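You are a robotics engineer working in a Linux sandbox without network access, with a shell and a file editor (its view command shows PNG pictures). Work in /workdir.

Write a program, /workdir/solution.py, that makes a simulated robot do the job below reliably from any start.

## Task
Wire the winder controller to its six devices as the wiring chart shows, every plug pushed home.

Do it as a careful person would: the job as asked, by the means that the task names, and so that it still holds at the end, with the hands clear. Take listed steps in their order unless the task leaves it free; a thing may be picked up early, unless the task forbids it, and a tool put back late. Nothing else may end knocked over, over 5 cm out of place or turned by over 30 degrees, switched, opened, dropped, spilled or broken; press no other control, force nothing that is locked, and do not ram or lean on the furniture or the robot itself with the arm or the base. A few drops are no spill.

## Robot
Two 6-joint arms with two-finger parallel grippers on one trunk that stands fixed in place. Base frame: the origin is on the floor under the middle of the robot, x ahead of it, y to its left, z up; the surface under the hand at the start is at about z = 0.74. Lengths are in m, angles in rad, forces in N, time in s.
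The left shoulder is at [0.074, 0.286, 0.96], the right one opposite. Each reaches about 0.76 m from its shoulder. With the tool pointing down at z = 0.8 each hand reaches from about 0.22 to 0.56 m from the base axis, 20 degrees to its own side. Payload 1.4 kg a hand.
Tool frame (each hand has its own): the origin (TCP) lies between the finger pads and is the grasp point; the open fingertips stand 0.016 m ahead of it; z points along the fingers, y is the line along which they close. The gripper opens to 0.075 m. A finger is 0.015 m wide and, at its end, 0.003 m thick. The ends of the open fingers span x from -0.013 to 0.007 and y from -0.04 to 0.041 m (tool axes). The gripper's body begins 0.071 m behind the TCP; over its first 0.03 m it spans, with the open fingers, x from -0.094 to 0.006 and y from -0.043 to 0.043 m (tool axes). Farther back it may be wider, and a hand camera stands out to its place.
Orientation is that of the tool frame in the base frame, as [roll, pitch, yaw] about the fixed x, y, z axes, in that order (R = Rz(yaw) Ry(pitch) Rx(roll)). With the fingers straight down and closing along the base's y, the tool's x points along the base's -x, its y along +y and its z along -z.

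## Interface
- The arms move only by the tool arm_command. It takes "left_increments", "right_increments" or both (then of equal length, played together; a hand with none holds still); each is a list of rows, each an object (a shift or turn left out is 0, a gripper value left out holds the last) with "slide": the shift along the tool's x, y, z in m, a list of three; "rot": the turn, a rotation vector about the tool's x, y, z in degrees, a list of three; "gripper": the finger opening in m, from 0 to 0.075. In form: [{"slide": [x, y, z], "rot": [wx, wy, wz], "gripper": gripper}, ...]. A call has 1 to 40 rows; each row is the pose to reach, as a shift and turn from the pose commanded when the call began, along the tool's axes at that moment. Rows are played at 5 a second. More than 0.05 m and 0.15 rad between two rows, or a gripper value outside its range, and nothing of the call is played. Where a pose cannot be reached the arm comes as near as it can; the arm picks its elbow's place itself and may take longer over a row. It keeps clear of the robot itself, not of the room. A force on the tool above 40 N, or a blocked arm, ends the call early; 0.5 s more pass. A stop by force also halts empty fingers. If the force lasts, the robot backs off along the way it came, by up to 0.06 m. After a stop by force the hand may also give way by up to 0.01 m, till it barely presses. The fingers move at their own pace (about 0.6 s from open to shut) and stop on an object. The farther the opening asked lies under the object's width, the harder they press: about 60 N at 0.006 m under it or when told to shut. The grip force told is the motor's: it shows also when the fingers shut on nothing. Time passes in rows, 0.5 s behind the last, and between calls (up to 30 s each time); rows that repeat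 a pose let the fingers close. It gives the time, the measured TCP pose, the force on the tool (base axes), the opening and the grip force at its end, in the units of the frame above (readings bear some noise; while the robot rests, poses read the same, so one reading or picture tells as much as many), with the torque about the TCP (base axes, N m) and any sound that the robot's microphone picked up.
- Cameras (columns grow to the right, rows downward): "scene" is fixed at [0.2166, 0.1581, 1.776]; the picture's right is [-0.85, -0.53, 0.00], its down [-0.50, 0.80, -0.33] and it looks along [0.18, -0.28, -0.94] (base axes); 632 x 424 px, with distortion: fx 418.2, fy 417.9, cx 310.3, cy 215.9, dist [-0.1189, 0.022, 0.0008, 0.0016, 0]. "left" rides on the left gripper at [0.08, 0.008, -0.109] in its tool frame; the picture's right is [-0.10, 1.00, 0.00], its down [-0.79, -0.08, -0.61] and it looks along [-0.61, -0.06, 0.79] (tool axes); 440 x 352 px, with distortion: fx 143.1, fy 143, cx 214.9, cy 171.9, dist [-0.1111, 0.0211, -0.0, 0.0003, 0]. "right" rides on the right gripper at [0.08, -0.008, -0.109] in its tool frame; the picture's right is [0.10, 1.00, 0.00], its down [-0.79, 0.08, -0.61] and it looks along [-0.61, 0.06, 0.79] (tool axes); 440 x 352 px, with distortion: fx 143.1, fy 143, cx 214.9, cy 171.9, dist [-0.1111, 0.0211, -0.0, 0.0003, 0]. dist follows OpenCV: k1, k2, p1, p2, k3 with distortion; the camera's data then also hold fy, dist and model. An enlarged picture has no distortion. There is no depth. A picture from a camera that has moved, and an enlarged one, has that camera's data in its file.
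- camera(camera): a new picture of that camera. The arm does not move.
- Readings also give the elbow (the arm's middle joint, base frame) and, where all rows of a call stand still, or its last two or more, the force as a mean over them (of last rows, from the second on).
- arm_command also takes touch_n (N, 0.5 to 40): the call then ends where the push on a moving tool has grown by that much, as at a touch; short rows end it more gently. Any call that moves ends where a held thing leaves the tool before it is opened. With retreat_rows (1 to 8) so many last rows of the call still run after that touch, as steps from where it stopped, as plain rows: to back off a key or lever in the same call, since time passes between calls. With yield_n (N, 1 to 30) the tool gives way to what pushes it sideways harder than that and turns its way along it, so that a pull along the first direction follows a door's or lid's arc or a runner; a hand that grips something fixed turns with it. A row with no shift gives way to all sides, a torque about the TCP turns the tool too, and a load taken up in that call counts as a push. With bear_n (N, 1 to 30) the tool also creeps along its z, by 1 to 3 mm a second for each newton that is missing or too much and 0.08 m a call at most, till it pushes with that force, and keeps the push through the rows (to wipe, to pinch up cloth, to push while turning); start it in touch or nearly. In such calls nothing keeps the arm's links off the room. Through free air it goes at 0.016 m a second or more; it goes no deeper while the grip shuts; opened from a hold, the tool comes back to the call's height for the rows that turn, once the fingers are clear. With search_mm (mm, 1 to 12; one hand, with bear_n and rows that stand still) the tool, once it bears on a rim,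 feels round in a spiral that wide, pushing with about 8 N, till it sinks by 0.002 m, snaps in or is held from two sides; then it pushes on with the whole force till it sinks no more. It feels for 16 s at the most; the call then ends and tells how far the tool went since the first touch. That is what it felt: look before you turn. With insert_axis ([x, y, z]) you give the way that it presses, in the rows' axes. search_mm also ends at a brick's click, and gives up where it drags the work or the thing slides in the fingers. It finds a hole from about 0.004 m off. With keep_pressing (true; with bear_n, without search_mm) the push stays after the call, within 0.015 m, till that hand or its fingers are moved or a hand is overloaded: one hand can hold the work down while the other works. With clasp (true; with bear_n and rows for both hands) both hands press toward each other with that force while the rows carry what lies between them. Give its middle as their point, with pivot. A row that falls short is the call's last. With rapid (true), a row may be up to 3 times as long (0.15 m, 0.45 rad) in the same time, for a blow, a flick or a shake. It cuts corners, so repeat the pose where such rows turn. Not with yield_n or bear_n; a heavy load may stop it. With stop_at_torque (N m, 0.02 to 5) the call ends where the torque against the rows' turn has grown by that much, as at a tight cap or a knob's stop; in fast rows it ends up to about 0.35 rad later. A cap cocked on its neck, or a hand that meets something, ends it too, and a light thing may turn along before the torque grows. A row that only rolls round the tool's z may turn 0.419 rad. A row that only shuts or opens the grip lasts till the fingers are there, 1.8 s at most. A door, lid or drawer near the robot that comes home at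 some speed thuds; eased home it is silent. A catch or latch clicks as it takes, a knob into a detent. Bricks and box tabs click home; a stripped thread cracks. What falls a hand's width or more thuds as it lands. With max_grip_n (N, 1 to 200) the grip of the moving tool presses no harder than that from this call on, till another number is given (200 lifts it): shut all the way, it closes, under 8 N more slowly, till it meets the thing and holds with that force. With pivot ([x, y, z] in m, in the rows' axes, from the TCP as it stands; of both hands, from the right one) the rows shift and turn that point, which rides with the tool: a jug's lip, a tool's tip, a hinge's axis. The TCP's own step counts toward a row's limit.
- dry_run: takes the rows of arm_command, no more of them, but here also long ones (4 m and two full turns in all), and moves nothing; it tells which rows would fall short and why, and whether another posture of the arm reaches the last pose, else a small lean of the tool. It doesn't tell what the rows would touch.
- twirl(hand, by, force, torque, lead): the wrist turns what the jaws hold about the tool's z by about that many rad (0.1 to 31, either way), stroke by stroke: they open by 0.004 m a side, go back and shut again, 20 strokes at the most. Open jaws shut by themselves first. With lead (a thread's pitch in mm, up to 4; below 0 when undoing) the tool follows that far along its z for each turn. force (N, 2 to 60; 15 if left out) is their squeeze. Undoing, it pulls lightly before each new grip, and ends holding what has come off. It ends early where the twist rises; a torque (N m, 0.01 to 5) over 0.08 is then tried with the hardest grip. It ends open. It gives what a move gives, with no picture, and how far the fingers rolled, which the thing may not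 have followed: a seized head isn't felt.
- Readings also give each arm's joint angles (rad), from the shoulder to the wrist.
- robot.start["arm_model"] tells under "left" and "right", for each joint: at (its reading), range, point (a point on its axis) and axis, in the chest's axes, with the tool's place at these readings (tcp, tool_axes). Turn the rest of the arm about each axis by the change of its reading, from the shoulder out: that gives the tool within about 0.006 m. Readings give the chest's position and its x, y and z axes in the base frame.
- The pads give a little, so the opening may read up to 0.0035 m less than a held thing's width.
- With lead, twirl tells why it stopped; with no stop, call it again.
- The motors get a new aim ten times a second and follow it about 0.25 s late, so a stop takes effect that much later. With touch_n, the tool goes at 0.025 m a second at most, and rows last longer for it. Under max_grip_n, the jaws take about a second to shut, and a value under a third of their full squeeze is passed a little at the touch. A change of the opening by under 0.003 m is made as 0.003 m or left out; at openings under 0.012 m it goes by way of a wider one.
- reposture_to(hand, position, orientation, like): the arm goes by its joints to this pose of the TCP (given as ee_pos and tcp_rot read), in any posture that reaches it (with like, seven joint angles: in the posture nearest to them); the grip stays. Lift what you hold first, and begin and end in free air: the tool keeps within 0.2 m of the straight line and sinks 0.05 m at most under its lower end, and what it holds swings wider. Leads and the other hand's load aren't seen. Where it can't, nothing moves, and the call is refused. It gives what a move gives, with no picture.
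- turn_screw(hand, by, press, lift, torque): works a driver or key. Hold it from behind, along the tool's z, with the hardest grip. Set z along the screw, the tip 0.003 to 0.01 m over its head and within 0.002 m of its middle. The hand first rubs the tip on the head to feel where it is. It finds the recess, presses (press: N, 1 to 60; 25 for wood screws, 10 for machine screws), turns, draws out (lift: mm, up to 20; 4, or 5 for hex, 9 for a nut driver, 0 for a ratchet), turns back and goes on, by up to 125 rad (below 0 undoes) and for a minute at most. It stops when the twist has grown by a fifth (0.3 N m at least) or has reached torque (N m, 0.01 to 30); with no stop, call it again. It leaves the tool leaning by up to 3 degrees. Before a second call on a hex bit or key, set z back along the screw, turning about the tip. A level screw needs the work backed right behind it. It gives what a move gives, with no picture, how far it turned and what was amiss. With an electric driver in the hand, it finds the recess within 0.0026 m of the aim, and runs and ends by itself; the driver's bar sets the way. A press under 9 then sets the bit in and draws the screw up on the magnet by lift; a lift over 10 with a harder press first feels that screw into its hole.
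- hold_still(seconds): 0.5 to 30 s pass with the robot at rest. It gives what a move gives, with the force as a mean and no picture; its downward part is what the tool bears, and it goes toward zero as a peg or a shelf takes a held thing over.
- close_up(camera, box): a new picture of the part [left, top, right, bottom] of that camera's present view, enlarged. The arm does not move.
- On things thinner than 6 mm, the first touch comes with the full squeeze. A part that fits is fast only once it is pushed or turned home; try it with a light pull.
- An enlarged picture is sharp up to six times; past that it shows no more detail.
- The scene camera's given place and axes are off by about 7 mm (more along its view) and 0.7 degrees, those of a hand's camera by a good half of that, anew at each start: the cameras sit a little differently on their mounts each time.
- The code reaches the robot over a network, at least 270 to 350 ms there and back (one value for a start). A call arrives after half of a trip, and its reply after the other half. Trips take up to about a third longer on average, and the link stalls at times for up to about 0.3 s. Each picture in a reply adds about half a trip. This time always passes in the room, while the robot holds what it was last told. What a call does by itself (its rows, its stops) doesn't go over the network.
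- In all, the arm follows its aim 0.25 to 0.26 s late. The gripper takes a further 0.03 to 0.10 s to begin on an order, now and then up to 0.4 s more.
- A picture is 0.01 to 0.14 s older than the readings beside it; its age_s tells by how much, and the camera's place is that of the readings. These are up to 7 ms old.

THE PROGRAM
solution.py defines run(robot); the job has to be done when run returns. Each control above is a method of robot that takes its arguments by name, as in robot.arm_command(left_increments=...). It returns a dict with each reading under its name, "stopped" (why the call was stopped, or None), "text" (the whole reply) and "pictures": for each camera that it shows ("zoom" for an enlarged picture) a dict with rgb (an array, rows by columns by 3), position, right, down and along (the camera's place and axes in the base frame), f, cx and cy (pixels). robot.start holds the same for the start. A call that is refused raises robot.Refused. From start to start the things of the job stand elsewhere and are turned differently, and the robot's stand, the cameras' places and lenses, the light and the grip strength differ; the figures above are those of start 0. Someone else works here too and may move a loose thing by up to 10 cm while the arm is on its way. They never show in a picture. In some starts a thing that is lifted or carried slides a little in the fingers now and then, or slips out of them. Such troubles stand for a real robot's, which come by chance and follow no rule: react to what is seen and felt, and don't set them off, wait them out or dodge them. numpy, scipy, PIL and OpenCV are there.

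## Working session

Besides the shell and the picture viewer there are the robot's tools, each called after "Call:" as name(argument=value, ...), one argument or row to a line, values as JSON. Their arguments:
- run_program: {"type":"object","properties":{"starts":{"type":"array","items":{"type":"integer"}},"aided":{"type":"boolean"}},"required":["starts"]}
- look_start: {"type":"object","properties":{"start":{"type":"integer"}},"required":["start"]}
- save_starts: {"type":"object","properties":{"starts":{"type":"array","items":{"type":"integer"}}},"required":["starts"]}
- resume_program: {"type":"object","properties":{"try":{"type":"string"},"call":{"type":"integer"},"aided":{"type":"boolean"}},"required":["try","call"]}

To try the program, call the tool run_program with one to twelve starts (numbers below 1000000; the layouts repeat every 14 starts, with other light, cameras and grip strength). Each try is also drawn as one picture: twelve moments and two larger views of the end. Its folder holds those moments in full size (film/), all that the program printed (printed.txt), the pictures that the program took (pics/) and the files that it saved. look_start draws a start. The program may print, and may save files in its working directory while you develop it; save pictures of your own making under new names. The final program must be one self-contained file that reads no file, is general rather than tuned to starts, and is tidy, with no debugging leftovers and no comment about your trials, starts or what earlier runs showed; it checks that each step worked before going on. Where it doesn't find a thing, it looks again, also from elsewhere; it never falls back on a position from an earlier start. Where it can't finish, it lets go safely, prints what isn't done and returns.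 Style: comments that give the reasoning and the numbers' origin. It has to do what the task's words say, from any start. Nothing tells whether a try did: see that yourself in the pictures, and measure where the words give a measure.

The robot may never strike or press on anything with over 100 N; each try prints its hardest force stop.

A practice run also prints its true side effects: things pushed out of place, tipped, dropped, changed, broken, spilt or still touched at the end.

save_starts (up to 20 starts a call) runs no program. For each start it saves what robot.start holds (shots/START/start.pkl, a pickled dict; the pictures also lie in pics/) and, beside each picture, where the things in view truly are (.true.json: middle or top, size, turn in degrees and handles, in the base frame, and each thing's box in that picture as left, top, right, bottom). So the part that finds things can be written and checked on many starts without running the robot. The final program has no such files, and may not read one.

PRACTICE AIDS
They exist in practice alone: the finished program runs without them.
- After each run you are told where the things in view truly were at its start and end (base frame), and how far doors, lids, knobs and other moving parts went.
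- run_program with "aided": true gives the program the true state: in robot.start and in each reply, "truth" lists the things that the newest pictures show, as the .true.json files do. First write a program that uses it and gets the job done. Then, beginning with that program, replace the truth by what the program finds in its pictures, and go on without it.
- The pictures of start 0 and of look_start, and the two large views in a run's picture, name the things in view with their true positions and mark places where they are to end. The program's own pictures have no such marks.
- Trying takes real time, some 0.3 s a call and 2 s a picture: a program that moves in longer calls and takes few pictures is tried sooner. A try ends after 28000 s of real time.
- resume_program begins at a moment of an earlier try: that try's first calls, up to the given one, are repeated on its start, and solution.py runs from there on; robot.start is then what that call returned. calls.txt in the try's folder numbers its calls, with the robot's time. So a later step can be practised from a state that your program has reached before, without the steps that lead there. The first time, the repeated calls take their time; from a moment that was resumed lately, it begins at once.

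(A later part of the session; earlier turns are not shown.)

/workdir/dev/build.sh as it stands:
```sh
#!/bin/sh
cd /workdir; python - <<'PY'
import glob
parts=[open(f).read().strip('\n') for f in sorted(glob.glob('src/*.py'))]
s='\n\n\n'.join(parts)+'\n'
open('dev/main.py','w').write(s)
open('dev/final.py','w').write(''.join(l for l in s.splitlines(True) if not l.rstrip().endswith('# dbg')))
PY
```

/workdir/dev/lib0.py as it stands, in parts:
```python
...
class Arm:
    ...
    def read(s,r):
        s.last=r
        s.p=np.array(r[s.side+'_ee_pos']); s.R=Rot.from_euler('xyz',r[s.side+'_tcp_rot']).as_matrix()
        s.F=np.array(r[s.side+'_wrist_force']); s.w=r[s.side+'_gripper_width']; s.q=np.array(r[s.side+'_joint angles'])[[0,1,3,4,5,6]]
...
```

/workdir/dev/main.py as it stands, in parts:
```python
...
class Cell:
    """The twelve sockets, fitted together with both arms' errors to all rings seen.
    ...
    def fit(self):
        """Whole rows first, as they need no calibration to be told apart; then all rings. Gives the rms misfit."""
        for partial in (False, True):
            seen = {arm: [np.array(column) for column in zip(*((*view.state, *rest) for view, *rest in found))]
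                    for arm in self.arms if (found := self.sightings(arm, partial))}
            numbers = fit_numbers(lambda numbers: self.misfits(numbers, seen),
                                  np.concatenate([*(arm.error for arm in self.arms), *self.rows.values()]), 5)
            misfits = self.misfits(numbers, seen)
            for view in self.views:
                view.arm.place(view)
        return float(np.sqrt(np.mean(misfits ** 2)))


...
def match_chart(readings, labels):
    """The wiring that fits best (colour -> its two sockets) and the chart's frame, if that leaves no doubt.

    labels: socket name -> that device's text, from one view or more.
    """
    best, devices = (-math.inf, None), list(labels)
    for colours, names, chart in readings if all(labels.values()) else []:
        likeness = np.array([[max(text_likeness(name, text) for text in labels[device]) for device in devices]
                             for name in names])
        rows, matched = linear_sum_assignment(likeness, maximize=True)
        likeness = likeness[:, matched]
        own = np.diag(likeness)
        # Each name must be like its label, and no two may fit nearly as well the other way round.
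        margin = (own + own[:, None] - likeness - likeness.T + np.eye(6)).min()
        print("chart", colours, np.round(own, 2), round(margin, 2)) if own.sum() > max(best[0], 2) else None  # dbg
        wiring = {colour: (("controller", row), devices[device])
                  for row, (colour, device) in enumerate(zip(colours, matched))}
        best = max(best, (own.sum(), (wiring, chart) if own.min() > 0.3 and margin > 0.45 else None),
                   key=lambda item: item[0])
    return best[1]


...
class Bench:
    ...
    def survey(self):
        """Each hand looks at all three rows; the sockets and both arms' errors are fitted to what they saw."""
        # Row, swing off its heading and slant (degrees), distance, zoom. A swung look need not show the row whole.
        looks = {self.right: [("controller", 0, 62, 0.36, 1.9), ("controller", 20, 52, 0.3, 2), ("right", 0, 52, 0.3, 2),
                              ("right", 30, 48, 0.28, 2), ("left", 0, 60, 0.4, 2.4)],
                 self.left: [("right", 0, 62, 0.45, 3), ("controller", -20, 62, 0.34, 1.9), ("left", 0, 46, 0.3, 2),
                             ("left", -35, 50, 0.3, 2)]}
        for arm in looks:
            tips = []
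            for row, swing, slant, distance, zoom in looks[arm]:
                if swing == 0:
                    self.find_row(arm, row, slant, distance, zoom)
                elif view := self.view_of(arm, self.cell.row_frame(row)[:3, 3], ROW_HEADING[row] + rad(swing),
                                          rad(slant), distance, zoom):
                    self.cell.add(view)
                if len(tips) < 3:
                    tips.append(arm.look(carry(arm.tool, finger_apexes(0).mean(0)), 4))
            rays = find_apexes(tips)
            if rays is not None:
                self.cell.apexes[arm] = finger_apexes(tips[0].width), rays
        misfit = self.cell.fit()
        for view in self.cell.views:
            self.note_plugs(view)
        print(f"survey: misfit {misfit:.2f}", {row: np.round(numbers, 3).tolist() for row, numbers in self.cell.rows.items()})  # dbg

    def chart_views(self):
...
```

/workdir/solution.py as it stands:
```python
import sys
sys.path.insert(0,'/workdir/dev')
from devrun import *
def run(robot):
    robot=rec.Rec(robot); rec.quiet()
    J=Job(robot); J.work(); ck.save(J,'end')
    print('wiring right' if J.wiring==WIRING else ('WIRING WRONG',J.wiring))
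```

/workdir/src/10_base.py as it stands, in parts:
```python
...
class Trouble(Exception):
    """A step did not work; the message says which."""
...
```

```bash
cd /workdir && python - <<'EOF'
import glob
files={f:open(f).read() for f in glob.glob('src/*.py')}
def sub(old,new):
    hits=[f for f in files if old in files[f]]
    assert len(hits)==1 and files[hits[0]].count(old)==1,(old,hits)
    files[hits[0]]=files[hits[0]].replace(old,new)
sub("        rows, matched = linear_sum_assignment(likeness, maximize=True)\n","        matched = linear_sum_assignment(likeness, maximize=True)[1]\n")
sub("then all rings. Gives the rms misfit.","then all rings. Gives the median misfit.")
sub("        return float(np.sqrt(np.mean(misfits ** 2)))\n","        return np.median(np.abs(misfits))\n")
sub('''        misfit = self.cell.fit()
''','''        misfit = self.cell.fit()
        if misfit > 1.5:                           # pictures that agree leave under 0.5
            self.cell = Cell(self.arms)
            raise Trouble("the pictures of the sockets do not agree")
''')
for f in files: open(f,'w').write(files[f])
EOF
sh dev/build.sh; cat dev/t63.py; cd dev; ls -d ../runs/03[0-9]*; for r in 039_start109 039_start110 034_start103 034_start104 032_start100 032_start112; do python t63.py $r 2>&1 | grep -i "misfit\|error" | cut -c1-100; done
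```

```text
from devrun import *
import main
main.DEBUG=lambda *a,**k:None
run=sys.argv[1]
R=rec.Replay(f'/workdir/runs/{run}/calls.pkl',0)
J=Job(R); J.survey()
C=J.cell
ims=[]
for arm in J.arms:
    print(arm.side,'error/spread',np.round((arm.error-USUAL_ERROR)/ERROR_SPREAD,1))
    if arm in C.apexes:
        ap,rays=C.apexes[arm]; print(' apex',np.round((unit(carry(inverse(arm.camera_in_tool),ap))-rays)/0.001,1).tolist())
    for view,row,k,middle,normal in C.sightings(arm,True):
        local=inverse(view.camera)@C.sockets(row)[k]
        miss=local[:3,3]-middle*(1+C.rows[row][3]); s=unit(middle)
        print('  view',C.views.index(view),row,k,'across',np.round((miss-s*dot(s,miss))*1000,1),'along',round(dot(s,miss)*1000,1),'normal',np.round(np.degrees(np.cross(local[:3,0],normal)),1))
for i,v in enumerate(C.views):
    im=v.rgb.astype(np.uint8)[...,::-1].copy()
    for row,m,n in v.rings:
        p=v.project(carry(v.camera,m)); cv2.circle(im,tuple(int(x) for x in p),3,(0,0,255),-1)
    im=cv2.resize(im,(440,352)); cv2.putText(im,f'{i} {v.arm.side}',(5,20),0,0.6,(0,255,255),2); ims.append(im)
while len(ims)%4: ims.append(0*ims[0])
cv2.imwrite('/workdir/v/m.png',np.vstack([np.hstack(ims[i:i+4]) for i in range(0,len(ims),4)]))
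../runs/030_start101
../runs/030_start105
../runs/031_start107
../runs/031_start98
../runs/032_start100
../runs/032_start108
../runs/032_start112
../runs/032_start119
../runs/033_start100
../runs/033_start119
../runs/034_start103
../runs/034_start104
../runs/034_start106
../runs/034_start121
../runs/035_start121
../runs/036_start121
../runs/037_start103
../runs/037_start111
../runs/038_start100
../runs/038_start103
../runs/038_start104
../runs/038_start111
../runs/039_start109
../runs/039_start110
survey: misfit 0.32 {'controller': [0.56, -0.103, -0.011, -0.001], 'right': [0.411, -0.442, -1.585, 
left error/spread [-0.1  0.1  1.2 -0.1 -0.5 -0.6  0.   0.4 -0.  -0.9 -0.2 -0.   0.3 -1.2  0.  -0.  -
right error/spread [-0.1  0.3  0.3  1.1  0.4  0.8  0.  -1.3 -0.   0.5  1.6  0.  -0.6 -0.3 -0.   0.  
survey: misfit 0.32 {'controller': [0.479, -0.054, -0.005, -0.007], 'right': [0.331, -0.393, -1.578,
left error/spread [-0.1 -0.7 -0.2 -1.2 -0.1 -0.2  0.  -0.6  0.4 -1.1  1.2 -0.  -0.3  0.6  0.  -0.1 -
right error/spread [-0.1  0.4  0.8 -1.3  0.4 -1.5  0.   0.2  0.3  0.8  1.  -0.   0.7 -0.3 -0.   0.1 
survey: misfit 0.25 {'controller': [0.524, -0.057, -0.003, -0.006], 'right': [0.376, -0.398, -1.577,
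left error/spread [ 0.4  0.6  0.4 -1.8  0.5  0.3  0.  -0.4 -0.1 -0.3 -0.9 -0.   0.2 -0.1 -0.  -0.7 -
right error/spread [ 0.   0.2  0.7  0.1  1.  -2.1  0.  -1.3 -0.1  0.8  1.   0.  -0.1 -0.7  0.   0.7 
survey: misfit 0.31 {'controller': [0.46, -0.105, -0.012, -0.006], 'right': [0.31, -0.444, -1.588, -
left error/spread [-0.3 -0.4 -0.1  0.3 -1.  -1.1  0.   0.2  0.7 -0.9  1.6 -0.   0.3 -0.2  0.   0.  -
right error/spread [-0.3  0.2  1.   0.7  0.5  0.2  0.  -0.4  0.1 -0.   0.5 -0.   0.   0.3 -0.  -0.  
AssertionError: (18, 'close_up', 'arm_command')
survey: misfit 0.36 {'controller': [0.569, -0.103, -0.011, -0.003], 'right': [0.421, -0.443, -1.59, 
left error/spread [ 1.2  0.4  0.6 -1.1  1.  -0.1  0.   0.1  0.7 -0.3  0.4 -0.  -0.   0.7 -0.1 -0.3 -
right error/spread [ 0.9 -0.3  0.2  0.4  1.1 -0.1  0.  -1.1  0.1  1.2  1.  -0.   0.5  0.2  0.1  0.3 
```

```bash
cd /workdir && cp dev/final.py solution.py && cp dev/final.py dev/final_A.py && python -c "import solution"
```

```text
(no output)
```

Call:
run_program(
  starts=[125,99,102,117],
)

```text
start 125: the program ran to its end; ended at 1349 s after 432 calls; force stops 1, the hardest at 40 N; side effects: none; picture: runs/040_start125/film.png
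truly, at the start (base frame, m): orange lead middle [0.264, -0.052, 0.743]; orange plug middle [0.252, 0.182, 0.748], turned 3.0 degrees; orange plug middle [0.276, -0.285, 0.748], turned -177.0 degrees; purple lead middle [0.467, -0.056, 0.743]; purple plug middle [0.48, 0.178, 0.748], turned -6.0 degrees; purple plug middle [0.428, -0.283, 0.749], turned 155.0 degrees; yellow lead middle [0.287, -0.124, 0.743]; yellow plug middle [0.274, 0.109, 0.748], turned 3.0 degrees; yellow plug middle [0.3, -0.358, 0.748], turned -177.0 degrees; red lead middle [0.207, -0.097, 0.743]; red plug middle [0.186, 0.136, 0.748], turned 5.0 degrees; red plug middle [0.228, -0.33, 0.748], turned -175.0 degrees; blue lead middle [0.447, -0.175, 0.743]; blue plug middle [0.422, 0.058, 0.748], turned 6.0 degrees; blue plug middle [0.468, -0.407, 0.748], turned -176.0 degrees; white lead middle [0.374, -0.139, 0.743]
truly, at the end (base frame, m): orange lead middle [0.274, 0.042, 0.758]; orange plug middle [0.235, 0.224, 0.782], turned 0.0 degrees; orange plug middle [0.454, -0.01, 0.782], turned -90.0 degrees; purple lead middle [0.33, 0.015, 0.761]; purple plug middle [0.454, -0.07, 0.782], turned -90.0 degrees; purple plug middle [0.325, 0.224, 0.782], turned 0.0 degrees; yellow lead middle [0.337, 0.094, 0.76]; yellow plug middle [0.415, 0.224, 0.782], turned -1.0 degrees; yellow plug middle [0.454, 0.05, 0.782], turned -89.0 degrees; red lead middle [0.275, -0.303, 0.763]; red plug middle [0.453, -0.251, 0.782], turned -89.0 degrees; red plug middle [0.235, -0.424, 0.783], turned -179.0 degrees; blue lead middle [0.319, -0.236, 0.758]; blue plug middle [0.453, -0.19, 0.782], turned -91.0 degrees; blue plug middle [0.325, -0.424, 0.782], turned -180.0 degrees; white lead middle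 [0.358, -0.234, 0.76]
The yellow lead goes from controller socket 1 to left socket 3
The orange lead goes from controller socket 2 to left socket 1
The purple lead goes from controller socket 3 to left socket 2
The white lead goes from controller socket 4 to right socket 1
The blue lead goes from controller socket 5 to right socket 2
The red lead goes from controller socket 6 to right socket 3
Connection of the blue lead by the right hand
Connection of the blue lead by the right hand
Connection of the white lead by the right hand
Connection of the white lead by the right hand
Connection of the orange lead by the right hand
Connection of the orange lead by the right hand
Connection of the yellow lead by the right hand
Connection of the yellow lead by the left hand
Connection of the purple lead by the right hand
Trouble: the purple lead slipped out of the fingers
Connection of the purple lead by the right hand
Trouble: the purple plug cannot be pushed home as it is held
Connection of the red lead by the right hand
Trouble: the right hand was stopped on its way: row 13 (row 13: the arm would meet the robot's body; short by 0.003 m and 0.017 rad)
Connection of the red lead by the right hand
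Trouble: the red plug did not go home
Connection of the red lead by the right hand
Connection of the red lead by the right hand
Connection of the red lead by the right hand
Connection of the red lead by the right hand
Relaying of the purple lead by the left hand
Trouble: the purple cord is no longer where it was seen
Trouble: no lead can be taken as it lies
Trouble: no lead can be taken as it lies
Trouble: no lead can be taken as it lies
Relaying of the purple lead by the right hand
Connection of the purple lead by the right hand
Trouble: the purple plug cannot be pushed home as it is held
Connection of the purple lead by the right hand
Connection of the purple lead by the left hand
All twelve plugs are home.

start 99: the program ran to its end; ended at 1470 s after 562 calls; force stops 0; side effects: none; picture: runs/040_start99/film.png
truly, at the start (base frame, m): orange lead middle [0.304, -0.046, 0.743]; orange plug middle [0.283, 0.187, 0.748], turned 5.0 degrees; orange plug middle [0.325, -0.279, 0.748], turned -175.0 degrees; purple lead middle [0.471, -0.259, 0.743]; purple plug middle [0.426, -0.03, 0.748], turned 11.0 degrees; purple plug middle [0.515, -0.489, 0.748], turned -169.0 degrees; yellow lead middle [0.369, -0.179, 0.743]; yellow plug middle [0.341, 0.04, 0.748], turned -13.0 degrees; yellow plug middle [0.43, -0.396, 0.748], turned -178.0 degrees; red lead middle [0.261, -0.126, 0.743]; red plug middle [0.25, 0.108, 0.748], turned 3.0 degrees; red plug middle [0.272, -0.36, 0.748], turned -177.0 degrees; blue lead middle [0.511, -0.014, 0.743]; blue plug middle [0.542, 0.218, 0.748], turned -8.0 degrees; blue plug middle [0.48, -0.246, 0.748], turned 173.0 degrees; white lead middle [0.379, -0.075, 0.744]
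truly, at the end (base frame, m): orange lead middle [0.325, 0.043, 0.761]; orange plug middle [0.285, 0.224, 0.782], turned -1.0 degrees; orange plug middle [0.504, -0.01, 0.783], turned -92.0 degrees; purple lead middle [0.361, 0.026, 0.759]; purple plug middle [0.375, 0.223, 0.782], turned 0.0 degrees; purple plug middle [0.504, -0.07, 0.782], turned -91.0 degrees; yellow lead middle [0.391, 0.087, 0.76]; yellow plug middle [0.504, 0.05, 0.782], turned -89.0 degrees; yellow plug middle [0.465, 0.224, 0.782], turned -1.0 degrees; red lead middle [0.333, -0.255, 0.76]; red plug middle [0.504, -0.25, 0.782], turned -91.0 degrees; red plug middle [0.285, -0.424, 0.782], turned -180.0 degrees; blue lead middle [0.361, -0.241, 0.759]; blue plug middle [0.504, -0.19, 0.782], turned -90.0 degrees; blue plug middle [0.375, -0.424, 0.782], turned -180.0 degrees; white lead middle [0.405, -0.238, 0.763]
hite plug is no longer where it was seen
Connection of the white lead by the right hand
Trouble: the white plug is no longer where it was seen
Connection of the white lead by the right hand
Trouble: the white plug is no longer where it was seen
Connection of the white lead by the right hand
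Connection of the white lead by the right hand
Trouble: the white plug is no longer where it was seen
Connection of the white lead by the right hand
Trouble: the white plug is no longer where it was seen
Connection of the white lead by the right hand
Trouble: the white plug is no longer where it was seen
Connection of the white lead by the right hand
Trouble: the white plug is no longer where it was seen
Connection of the white lead by the right hand
Trouble: the white plug is no longer where it was seen
Connection of the white lead by the right hand
Trouble: the white plug is no longer where it was seen
Connection of the white lead by the right hand
Trouble: the white plug is no longer where it was seen
Connection of the white lead by the right hand
Connection of the white lead by the right hand
Trouble: the white plug is no longer where it was seen
Connection of the white lead by the right hand
Trouble: the white plug is no longer where it was seen
Connection of the white lead by the right hand
Trouble: the white plug is no longer where it was seen
Connection of the white lead by the right hand
Trouble: the white plug is no longer where it was seen
Connection of the white lead by the right hand
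Trouble: the white plug is no longer where it was seen
Connection of the white lead by the right hand
Trouble: the white plug is no longer where it was seen
Connection of the white lead by the right hand
Trouble: the white plug is no longer where it was seen
Connection of the white lead by the right hand
Trouble: the white plug is no longer where it was seen
Connection of the white lead by the right hand
Trouble: the white plug is no longer where it was seen
Connection of the white lead by the right hand
Trouble: the white plug is no longer where it was seen
Connection of the white lead by the right hand
Connection of the white lead by the right hand
Trouble: the white plug is no longer where it was seen
Connection of the white lead by the right hand
Trouble: the white plug is no longer where it was seen
Connection of the white lead by the right hand
Trouble: the white plug is no longer where it was seen
Connection of the white lead by the right hand
All twelve plugs are home.

start 102: the program ran to its end; ended at 1028 s after 312 calls; force stops 0; side effects: cw red lead a on the floor; cw red lead b on the floor; picture: runs/040_start102/film.png
truly, at the start (base frame, m): orange lead middle [0.364, -0.027, 0.743]; orange plug middle [0.358, 0.207, 0.748], turned 1.0 degrees; orange plug middle [0.368, -0.261, 0.748], turned -179.0 degrees; purple lead middle [0.567, -0.045, 0.743]; purple plug middle [0.572, 0.189, 0.748], turned -1.0 degrees; purple plug middle [0.558, -0.279, 0.749], turned 178.0 degrees; yellow lead middle [0.392, -0.119, 0.743]; yellow plug middle [0.383, 0.115, 0.748], turned 2.0 degrees; yellow plug middle [0.4, -0.353, 0.748], turned -178.0 degrees; red lead middle [0.314, -0.155, 0.743]; red plug middle [0.281, 0.077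, 0.748], turned 8.0 degrees; red plug middle [0.347, -0.386, 0.748], turned -172.0 degrees; blue lead middle [0.556, -0.156, 0.743]; blue plug middle [0.549, 0.076, 0.748], turned -1.0 degrees; blue plug middle [0.57, -0.389, 0.748], turned -177.0 degrees; white lead middle [0.444, -0.066, 0.743]
truly, at the end (base frame, m): orange lead middle [0.376, 0.04, 0.759]; orange plug middle [0.335, 0.224, 0.782], turned 0.0 degrees; orange plug middle [0.554, -0.01, 0.782], turned -90.0 degrees; purple lead middle [0.41, 0.03, 0.76]; purple plug middle [0.425, 0.224, 0.782], turned 0.0 degrees; purple plug middle [0.554, -0.07, 0.782], turned -90.0 degrees; yellow lead middle [0.485, 0.059, 0.771]; yellow plug middle [0.515, 0.224, 0.782], turned 1.0 degrees; yellow plug middle [0.554, 0.05, 0.782], turned -90.0 degrees; red lead middle [0.221, -0.331, 0.006]; red plug middle [0.262, -0.47, 0.008], turned 49.0 degrees; red plug middle [0.301, -0.399, 0.008], turned 2.0 degrees; blue lead middle [0.425, -0.243, 0.755]; blue plug middle [0.553, -0.19, 0.782], turned -90.0 degrees; blue plug middle [0.425, -0.424, 0.782], turned 180.0 degrees; white lead middle [0.457, -0.235, 0.76]
The yellow lead goes from controller socket 1 to left socket 3
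The orange lead goes from controller socket 2 to left socket 1
The purple lead goes from controller socket 3 to left socket 2
The white lead goes from controller socket 4 to right socket 1
The blue lead goes from controller socket 5 to right socket 2
The red lead goes from controller socket 6 to right socket 3
Connection of the blue lead by the right hand
Trouble: the blue lead slipped out of the fingers
Connection of the blue lead by the right hand
Connection of the blue lead by the right hand
Connection of the white lead by the right hand
Connection of the white lead by the right hand
Connection of the orange lead by the right hand
Connection of the orange lead by the right hand
Connection of the purple lead by the left hand
Connection of the purple lead by the left hand
Trouble: the purple plug did not go home
Connection of the purple lead by the right hand
Connection of the yellow lead by the right hand
Connection of the yellow lead by the left hand
Trouble: no lead can be taken as it lies
Trouble: no lead can be taken as it lies
Trouble: no lead can be taken as it lies
Trouble: no lead can be taken as it lies
the red plug is not known to be home in controller socket 6; the red plug is not known to be home in right socket 3

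start 117: the program ran to its end; ended at 755 s after 254 calls; force stops 0; side effects: none; picture: runs/040_start117/film.png
truly, at the start (base frame, m): orange lead middle [0.28, 0.02, 0.743]; orange plug middle [0.268, 0.254, 0.748], turned 3.0 degrees; orange plug middle [0.291, -0.214, 0.748], turned -177.0 degrees; purple lead middle [0.453, -0.11, 0.743]; purple plug middle [0.428, 0.121, 0.748], turned 3.0 degrees; purple plug middle [0.498, -0.338, 0.748], turned -173.0 degrees; yellow lead middle [0.339, -0.012, 0.743]; yellow plug middle [0.336, 0.221, 0.748], turned 1.0 degrees; yellow plug middle [0.342, -0.246, 0.748], turned -179.0 degrees; red lead middle [0.239, -0.089, 0.743]; red plug middle [0.245, 0.145, 0.748], turned -2.0 degrees; red plug middle [0.232, -0.323, 0.748], turned 178.0 degrees; blue lead middle [0.482, -0.027, 0.744]; blue plug middle [0.503, 0.206, 0.748], turned -4.0 degrees; blue plug middle [0.442, -0.257, 0.749], turned 169.0 degrees; white lead middle [0.396, -0.006, 0.743]
truly, at the end (base frame, m): orange lead middle [0.326, 0.09, 0.759]; orange plug middle [0.285, 0.274, 0.782], turned 0.0 degrees; orange plug middle [0.504, 0.04, 0.781], turned -89.0 degrees; purple lead middle [0.362, 0.077, 0.76]; purple plug middle [0.504, -0.02, 0.782], turned -90.0 degrees; yellow lead middle [0.398, 0.123, 0.76]; yellow plug middle [0.465, 0.274, 0.782], turned 0.0 degrees; yellow plug middle [0.504, 0.1, 0.782], turned -90.0 degrees; red lead middle [0.328, -0.209, 0.76]; red plug middle [0.504, -0.2, 0.782], turned -90.0 degrees; red plug middle [0.285, -0.374, 0.782], turned 180.0 degrees; blue lead middle [0.363, -0.19, 0.759]; blue plug middle [0.503, -0.14, 0.782], turned -91.0 degrees; blue plug middle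 [0.375, -0.374, 0.782], turned -180.0 degrees; white lead middle [0.407, -0.186, 0.76]; white plug middle [0.504, -0.08, 0.782], turned -90.0 degrees
The yellow lead goes from controller socket 1 to left socket 3
The orange lead goes from controller socket 2 to left socket 1
The purple lead goes from controller socket 3 to left socket 2
The white lead goes from controller socket 4 to right socket 1
The blue lead goes from controller socket 5 to right socket 2
The red lead goes from controller socket 6 to right socket 3
Connection of the blue lead by the right hand
Connection of the blue lead by the right hand
Connection of the orange lead by the right hand
Connection of the orange lead by the right hand
Connection of the yellow lead by the left hand
Connection of the yellow lead by the left hand
Connection of the purple lead by the right hand
Connection of the purple lead by the right hand
Connection of the white lead by the right hand
Connection of the white lead by the right hand
Connection of the red lead by the right hand
Connection of the red lead by the right hand
Connection of the red lead by the right hand
Connection of the red lead by the right hand
Trouble: the right hand was stopped on its way: row 15 (row 15: the arm would meet the robot's body; short by 0.004 m and 0.0 rad)
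Connection of the red lead by the right hand
All twelve plugs are home.
```

```bash
cd /workdir; ls runs/040_start102 runs/040_start102/film; ls runs/040_start102/pics | wc -l; ls runs/040_start102/pics | head -20; cat runs/040_start99/printed.txt | uniq -c | head -60
```

```text
runs/040_start102:
calls.txt
film
film.png
pics
printed.txt
solution.py

runs/040_start102/film:
00_0s.png
01_40s.png
02_72s.png
03_113s.png
04_153s.png
05_224s.png
06_287s.png
07_409s.png
08_518s.png
09_742s.png
10_892s.png
11_1028s.png
236
000_left.json
000_left.png
000_right.json
000_right.png
000_scene.json
000_scene.png
004_zoom.json
004_zoom.png
005_zoom.json
005_zoom.png
007_zoom.json
007_zoom.png
008_zoom.json
008_zoom.png
011_zoom.json
011_zoom.png
012_zoom.json
012_zoom.png
014_zoom.json
014_zoom.png
      1 The yellow lead goes from controller socket 1 to left socket 3
      1 The orange lead goes from controller socket 2 to left socket 1
      1 The purple lead goes from controller socket 3 to left socket 2
      1 The white lead goes from controller socket 4 to right socket 1
      1 The blue lead goes from controller socket 5 to right socket 2
      1 The red lead goes from controller socket 6 to right socket 3
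      2 Connection of the blue lead by the right hand
      1 Connection of the white lead by the right hand
      1 Trouble: the white plug is no longer where it was seen
      1 Connection of the yellow lead by the right hand
      1 Connection of the yellow lead by the left hand
      2 Connection of the red lead by the right hand
      3 Connection of the purple lead by the right hand
      1 Connection of the purple lead by the left hand
      3 Connection of the orange lead by the right hand
      2 Connection of the white lead by the right hand
      1 Trouble: the white plug is no longer where it was seen
      1 Connection of the white lead by the right hand
      1 Trouble: the white plug is no longer where it was seen
      1 Connection of the white lead by the right hand
      1 Trouble: the white plug is no longer where it was seen
      2 Connection of the white lead by the right hand
      1 Trouble: the white plug is no longer where it was seen
      1 Connection of the white lead by the right hand
      1 Trouble: the white plug is no longer where it was seen
      1 Connection of the white lead by the right hand
      1 Trouble: the white plug is no longer where it was seen
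      1 Connection of the white lead by the right hand
      1 Trouble: the white plug is no longer where it was seen
      1 Connection of the white lead by the right hand
      1 Trouble: the white plug is no longer where it was seen
      1 Connection of the white lead by the right hand
      1 Trouble: the white plug is no longer where it was seen
      2 Connection of the white lead by the right hand
      1 Trouble: the white plug is no longer where it was seen
      1 Connection of the white lead by the right hand
      1 Trouble: the white plug is no longer where it was seen
      1 Connection of the white lead by the right hand
      1 Trouble: the white plug is no longer where it was seen
      1 Connection of the white lead by the right hand
      1 Trouble: the white plug is no longer where it was seen
      1 Connection of the white lead by the right hand
      1 Trouble: the white plug is no longer where it was seen
      1 Connection of the white lead by the right hand
      1 Trouble: the white plug is no longer where it was seen
      1 Connection of the white lead by the right hand
      1 Trouble: the white plug is no longer where it was seen
      2 Connection of the white lead by the right hand
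      1 Trouble: the white plug is no longer where it was seen
      1 Connection of the white lead by the right hand
      1 Trouble: the white plug is no longer where it was seen
      1 Connection of the white lead by the right hand
      1 Trouble: the white plug is no longer where it was seen
      1 Connection of the white lead by the right hand
      1 Trouble: the white plug is no longer where it was seen
      1 Connection of the white lead by the right hand
      1 Trouble: the white plug is no longer where it was seen
      1 Connection of the white lead by the right hand
      1 Trouble: the white plug is no longer where it was seen
      1 Connection of the white lead by the right hand
```

View /workdir/runs/040_start102/film.png

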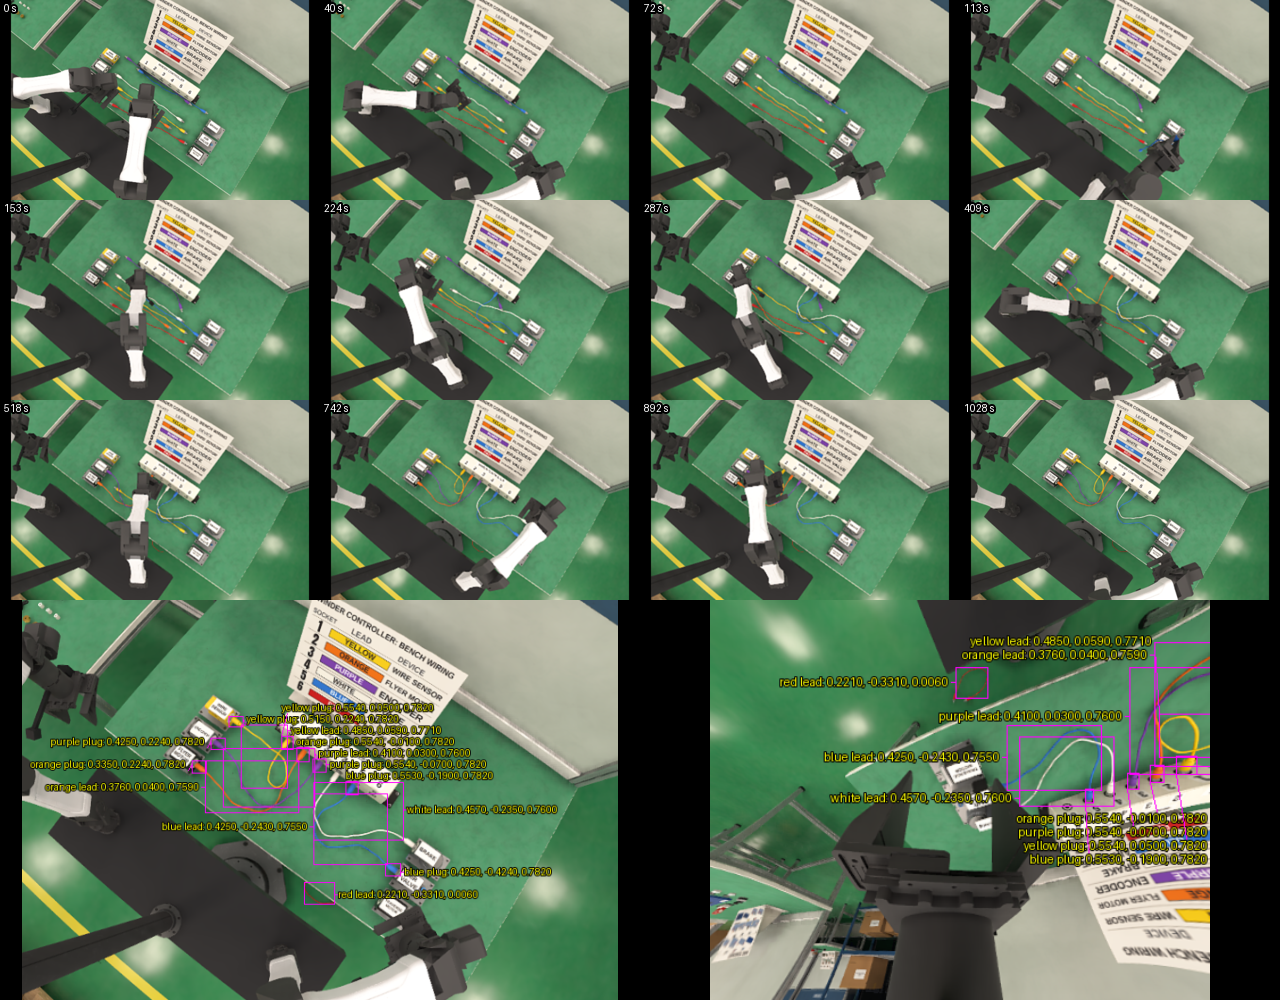

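```bash
cd /workdir && awk '$2>330 && $2<600' runs/040_start102/calls.txt | awk '{printf "%s:%s%s ", $1,$2,($4=="close_up"?"*":"")} END{print ""}'; cat > dev/mont.py <<'EOF'
import sys,cv2,numpy as np,glob,json
run,cols=sys.argv[1],int(sys.argv[2])
T={int(l.split()[0]):l.split()[1] for l in open(f'/workdir/runs/{run}/calls.txt') if l.split()[0].isdigit()}
ids=[]
have=sorted(int(f.split('/')[-1][:3]) for f in glob.glob(f'/workdir/runs/{run}/pics/*_zoom.png'))
for part in sys.argv[3].split(','):
    if '-' in part:
        a,b=map(int,part.split('-')); ids+=[i for i in have if a<=i<=b]
    else: ids.append(int(part))
w=int(sys.argv[4]) if len(sys.argv)>4 else 440
ims=[]
for i in ids:
    im=cv2.imread(f'/workdir/runs/{run}/pics/{i:03d}_zoom.png')[::-1,::-1].copy()
    im=cv2.resize(im,(w,w*4//5),interpolation=cv2.INTER_AREA); cv2.putText(im,f'{i} {T.get(i,"")}',(5,20),0,0.6,(0,255,255),2); ims.append(im)
while len(ims)%cols: ims.append(0*ims[0])
cv2.imwrite('/workdir/v/m.png',np.vstack([np.hstack(ims[i:i+cols]) for i in range(0,len(ims),cols)]))
print(ids)
EOF
ls runs/040_start102/pics/*_zoom.png | sed 's/.*\///; s/_zoom.png//' | tr '\n' ' '
```

```text
122:333.6 123:334.0* 124:337.1 125:337.6* 126:342.1 127:346.6 128:346.9* 129:349.1 130:351.4 131:359.6 132:363.6 133:370.4 134:370.8* 135:372.3 136:381.2 137:382.3 138:387.5 139:387.8* 140:390.5 141:390.9* 142:396.3 143:396.7* 144:403.9 145:404.3* 146:409.2 147:409.6* 148:411.9 149:414.2 150:419.8 151:420.2* 152:421.7 153:423.0 154:424.3 155:432.7 156:436.2 157:438.0 158:438.3* 159:440.1 160:441.4 161:442.7 162:444.0 163:452.9 164:453.9 165:457.5 166:459.4 167:459.8* 168:461.6 169:463.0 170:471.9 171:472.9 172:476.5 173:478.2 174:478.5* 175:479.1* 176:480.6 177:489.1 178:494.8 179:498.3 180:499.6 181:502.9 182:505.1 183:505.4*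 184:507.9 185:508.3* 186:514.7 187:518.0 188:518.4* 189:520.7 190:522.8 191:527.0 192:527.4* 193:528.9 194:536.0 195:540.2 196:540.5* 197:543.5 198:543.9* 199:548.5 200:548.9* 201:551.2 202:553.9 203:558.4 204:561.4 205:567.2 206:567.5* 207:569.0 208:578.0 209:579.0 210:582.6 211:583.0* 212:585.9 213:586.2* 214:589.3 215:595.8 216:596.2* 217:598.3 
004 005 007 008 011 012 014 017 022 023 025 026 029 030 033 036 037 040 042 046 054 057 060 069 075 078 080 081 086 092 094 097 104 110 113 115 120 125 127 129 137 141 144 146 150 155 157 161 168 174 176 178 180 183 187 195 205 212 213 222 224 228 232 236 238 241 247 253 255 258 262 268 270 272 274 277 280 282 284 286 289 291 293 294 297 299 302 304 307 309 311 313 315 317 319 321 324 326 328 330 332 334 336 338 341 343 345 347 349 351 353 355 358 360 362 
```

```bash
cd /workdir && cat > dev/mont.py <<'EOF'
import sys,cv2,numpy as np,glob,json
run,cols=sys.argv[1],int(sys.argv[2])
calls=[l.split() for l in open(f'/workdir/runs/{run}/calls.txt') if l.split()[0].isdigit() and 'close_up' in l]
have=sorted(glob.glob(f'/workdir/runs/{run}/pics/*_zoom.png'))
assert len(calls)==len(have),(len(calls),len(have))
F={int(c[0]):(f,c[1]) for c,f in zip(calls,have)}
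ids=[]
for part in sys.argv[3].split(','):
    if '-' in part:
        a,b=map(int,part.split('-')); ids+=[i for i in F if a<=i<=b]
    else: ids.append(int(part))
w=int(sys.argv[4]) if len(sys.argv)>4 else 440
ims=[]
for i in ids:
    im=cv2.imread(F[i][0])[::-1,::-1].copy()
    im=cv2.resize(im,(w,w*4//5),interpolation=cv2.INTER_AREA); cv2.putText(im,f'{i} {F[i][1]}',(5,20),0,0.6,(0,255,255),2); ims.append(im)
while len(ims)%cols: ims.append(0*ims[0])
cv2.imwrite('/workdir/v/m.png',np.vstack([np.hstack(ims[i:i+cols]) for i in range(0,len(ims),cols)]))
print(ids)
EOF
python dev/mont.py 040_start102 4 123-188 400
```

```text
[123, 125, 128, 134, 139, 141, 143, 145, 147, 151, 158, 167, 174, 175, 183, 185, 188]
```

View /workdir/v/m.png

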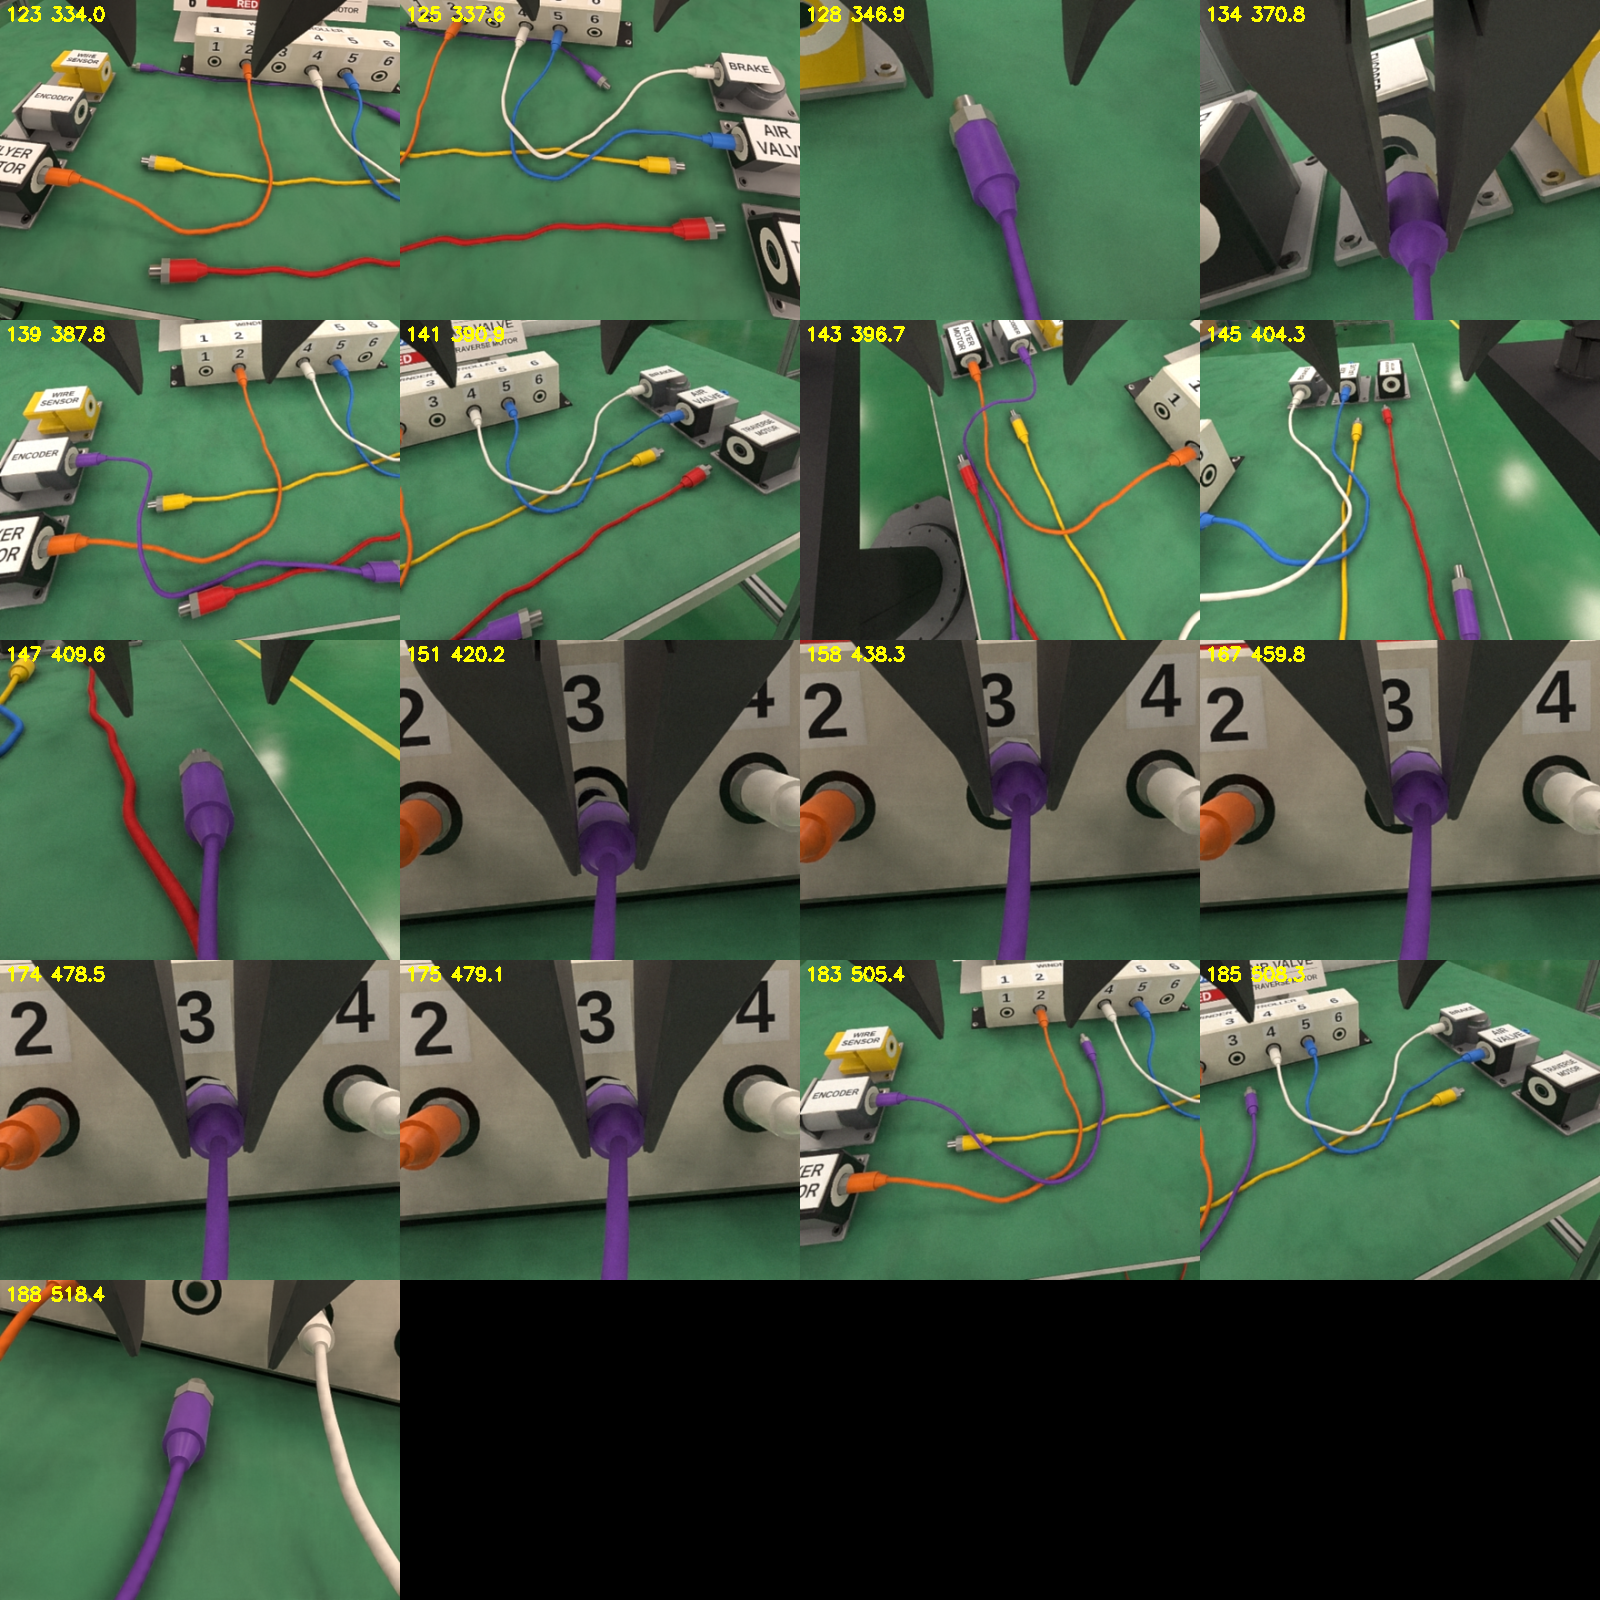

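```bash
cd /workdir && grep -c close_up runs/040_start99/calls.txt; grep close_up runs/040_start99/calls.txt | awk '{printf "%s:%d ", $1,$2} END{print ""}'; python dev/mont.py 040_start99 4 50-75,255-300 400
```

```text
200
3:6 4:7 6:9 7:10 9:14 10:15 12:17 14:23 17:33 18:34 20:37 21:38 23:43 24:43 26:46 28:53 29:53 31:58 33:61 36:74 43:99 47:113 49:117 51:124 55:135 59:148 61:151 63:158 65:163 67:166 69:173 75:191 79:208 81:211 84:222 88:232 92:245 94:248 97:259 103:280 107:294 109:298 111:304 115:315 120:332 122:336 124:342 130:363 136:387 138:391 140:397 149:426 154:442 161:460 162:461 166:477 168:481 170:487 179:513 185:528 190:543 192:547 195:557 199:568 207:589 212:603 216:616 218:618 221:631 227:651 232:670 234:673 236:679 245:706 250:725 252:728 254:733 258:743 264:760 268:773 270:776 272:781 278:801 282:816 284:819 286:825 288:830 290:834 292:840 294:845 296:849 298:854 300:859 302:864 304:867 306:873 315:902 321:921 325:935 327:938 329:943 331:947 333:950 335:955 337:959 339:962 341:969 343:972 345:976 347:980 349:984 351:988 353:993 355:998 357:1001 359:1006 361:1010 363:1013 365:1019 374:1048 378:1062 380:1066 382:1070 384:1075 386:1079 388:1083 390:1087 392:1092 394:1096 396:1099 398:1104 400:1109 402:1113 404:1116 406:1121 408:1126 410:1129 412:1134 414:1139 416:1143 418:1147 420:1152 422:1156 424:1159 426:1163 428:1167 430:1170 432:1176 441:1204 445:1219 447:1222 449:1226 451:1229 453:1233 455:1237 457:1241 459:1245 461:1248 463:1251 465:1255 467:1258 469:1261 471:1265 473:1269 475:1273 477:1277 479:1280 481:1283 483:1287 485:1290 487:1293 489:1296 491:1301 493:1305 495:1309 497:1312 499:1315 501:1319 503:1322 505:1325 507:1328 509:1334 518:1362 523:1382 525:1385 527:1391 529:1395 531:1398 533:1403 535:1408 537:1411 539:1415 541:1419 543:1422 545:1426 549:1435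 553:1448 555:1451 558:1459 561:1466 
[51, 55, 59, 61, 63, 65, 67, 69, 75, 258, 264, 268, 270, 272, 278, 282, 284, 286, 288, 290, 292, 294, 296, 298, 300]
```

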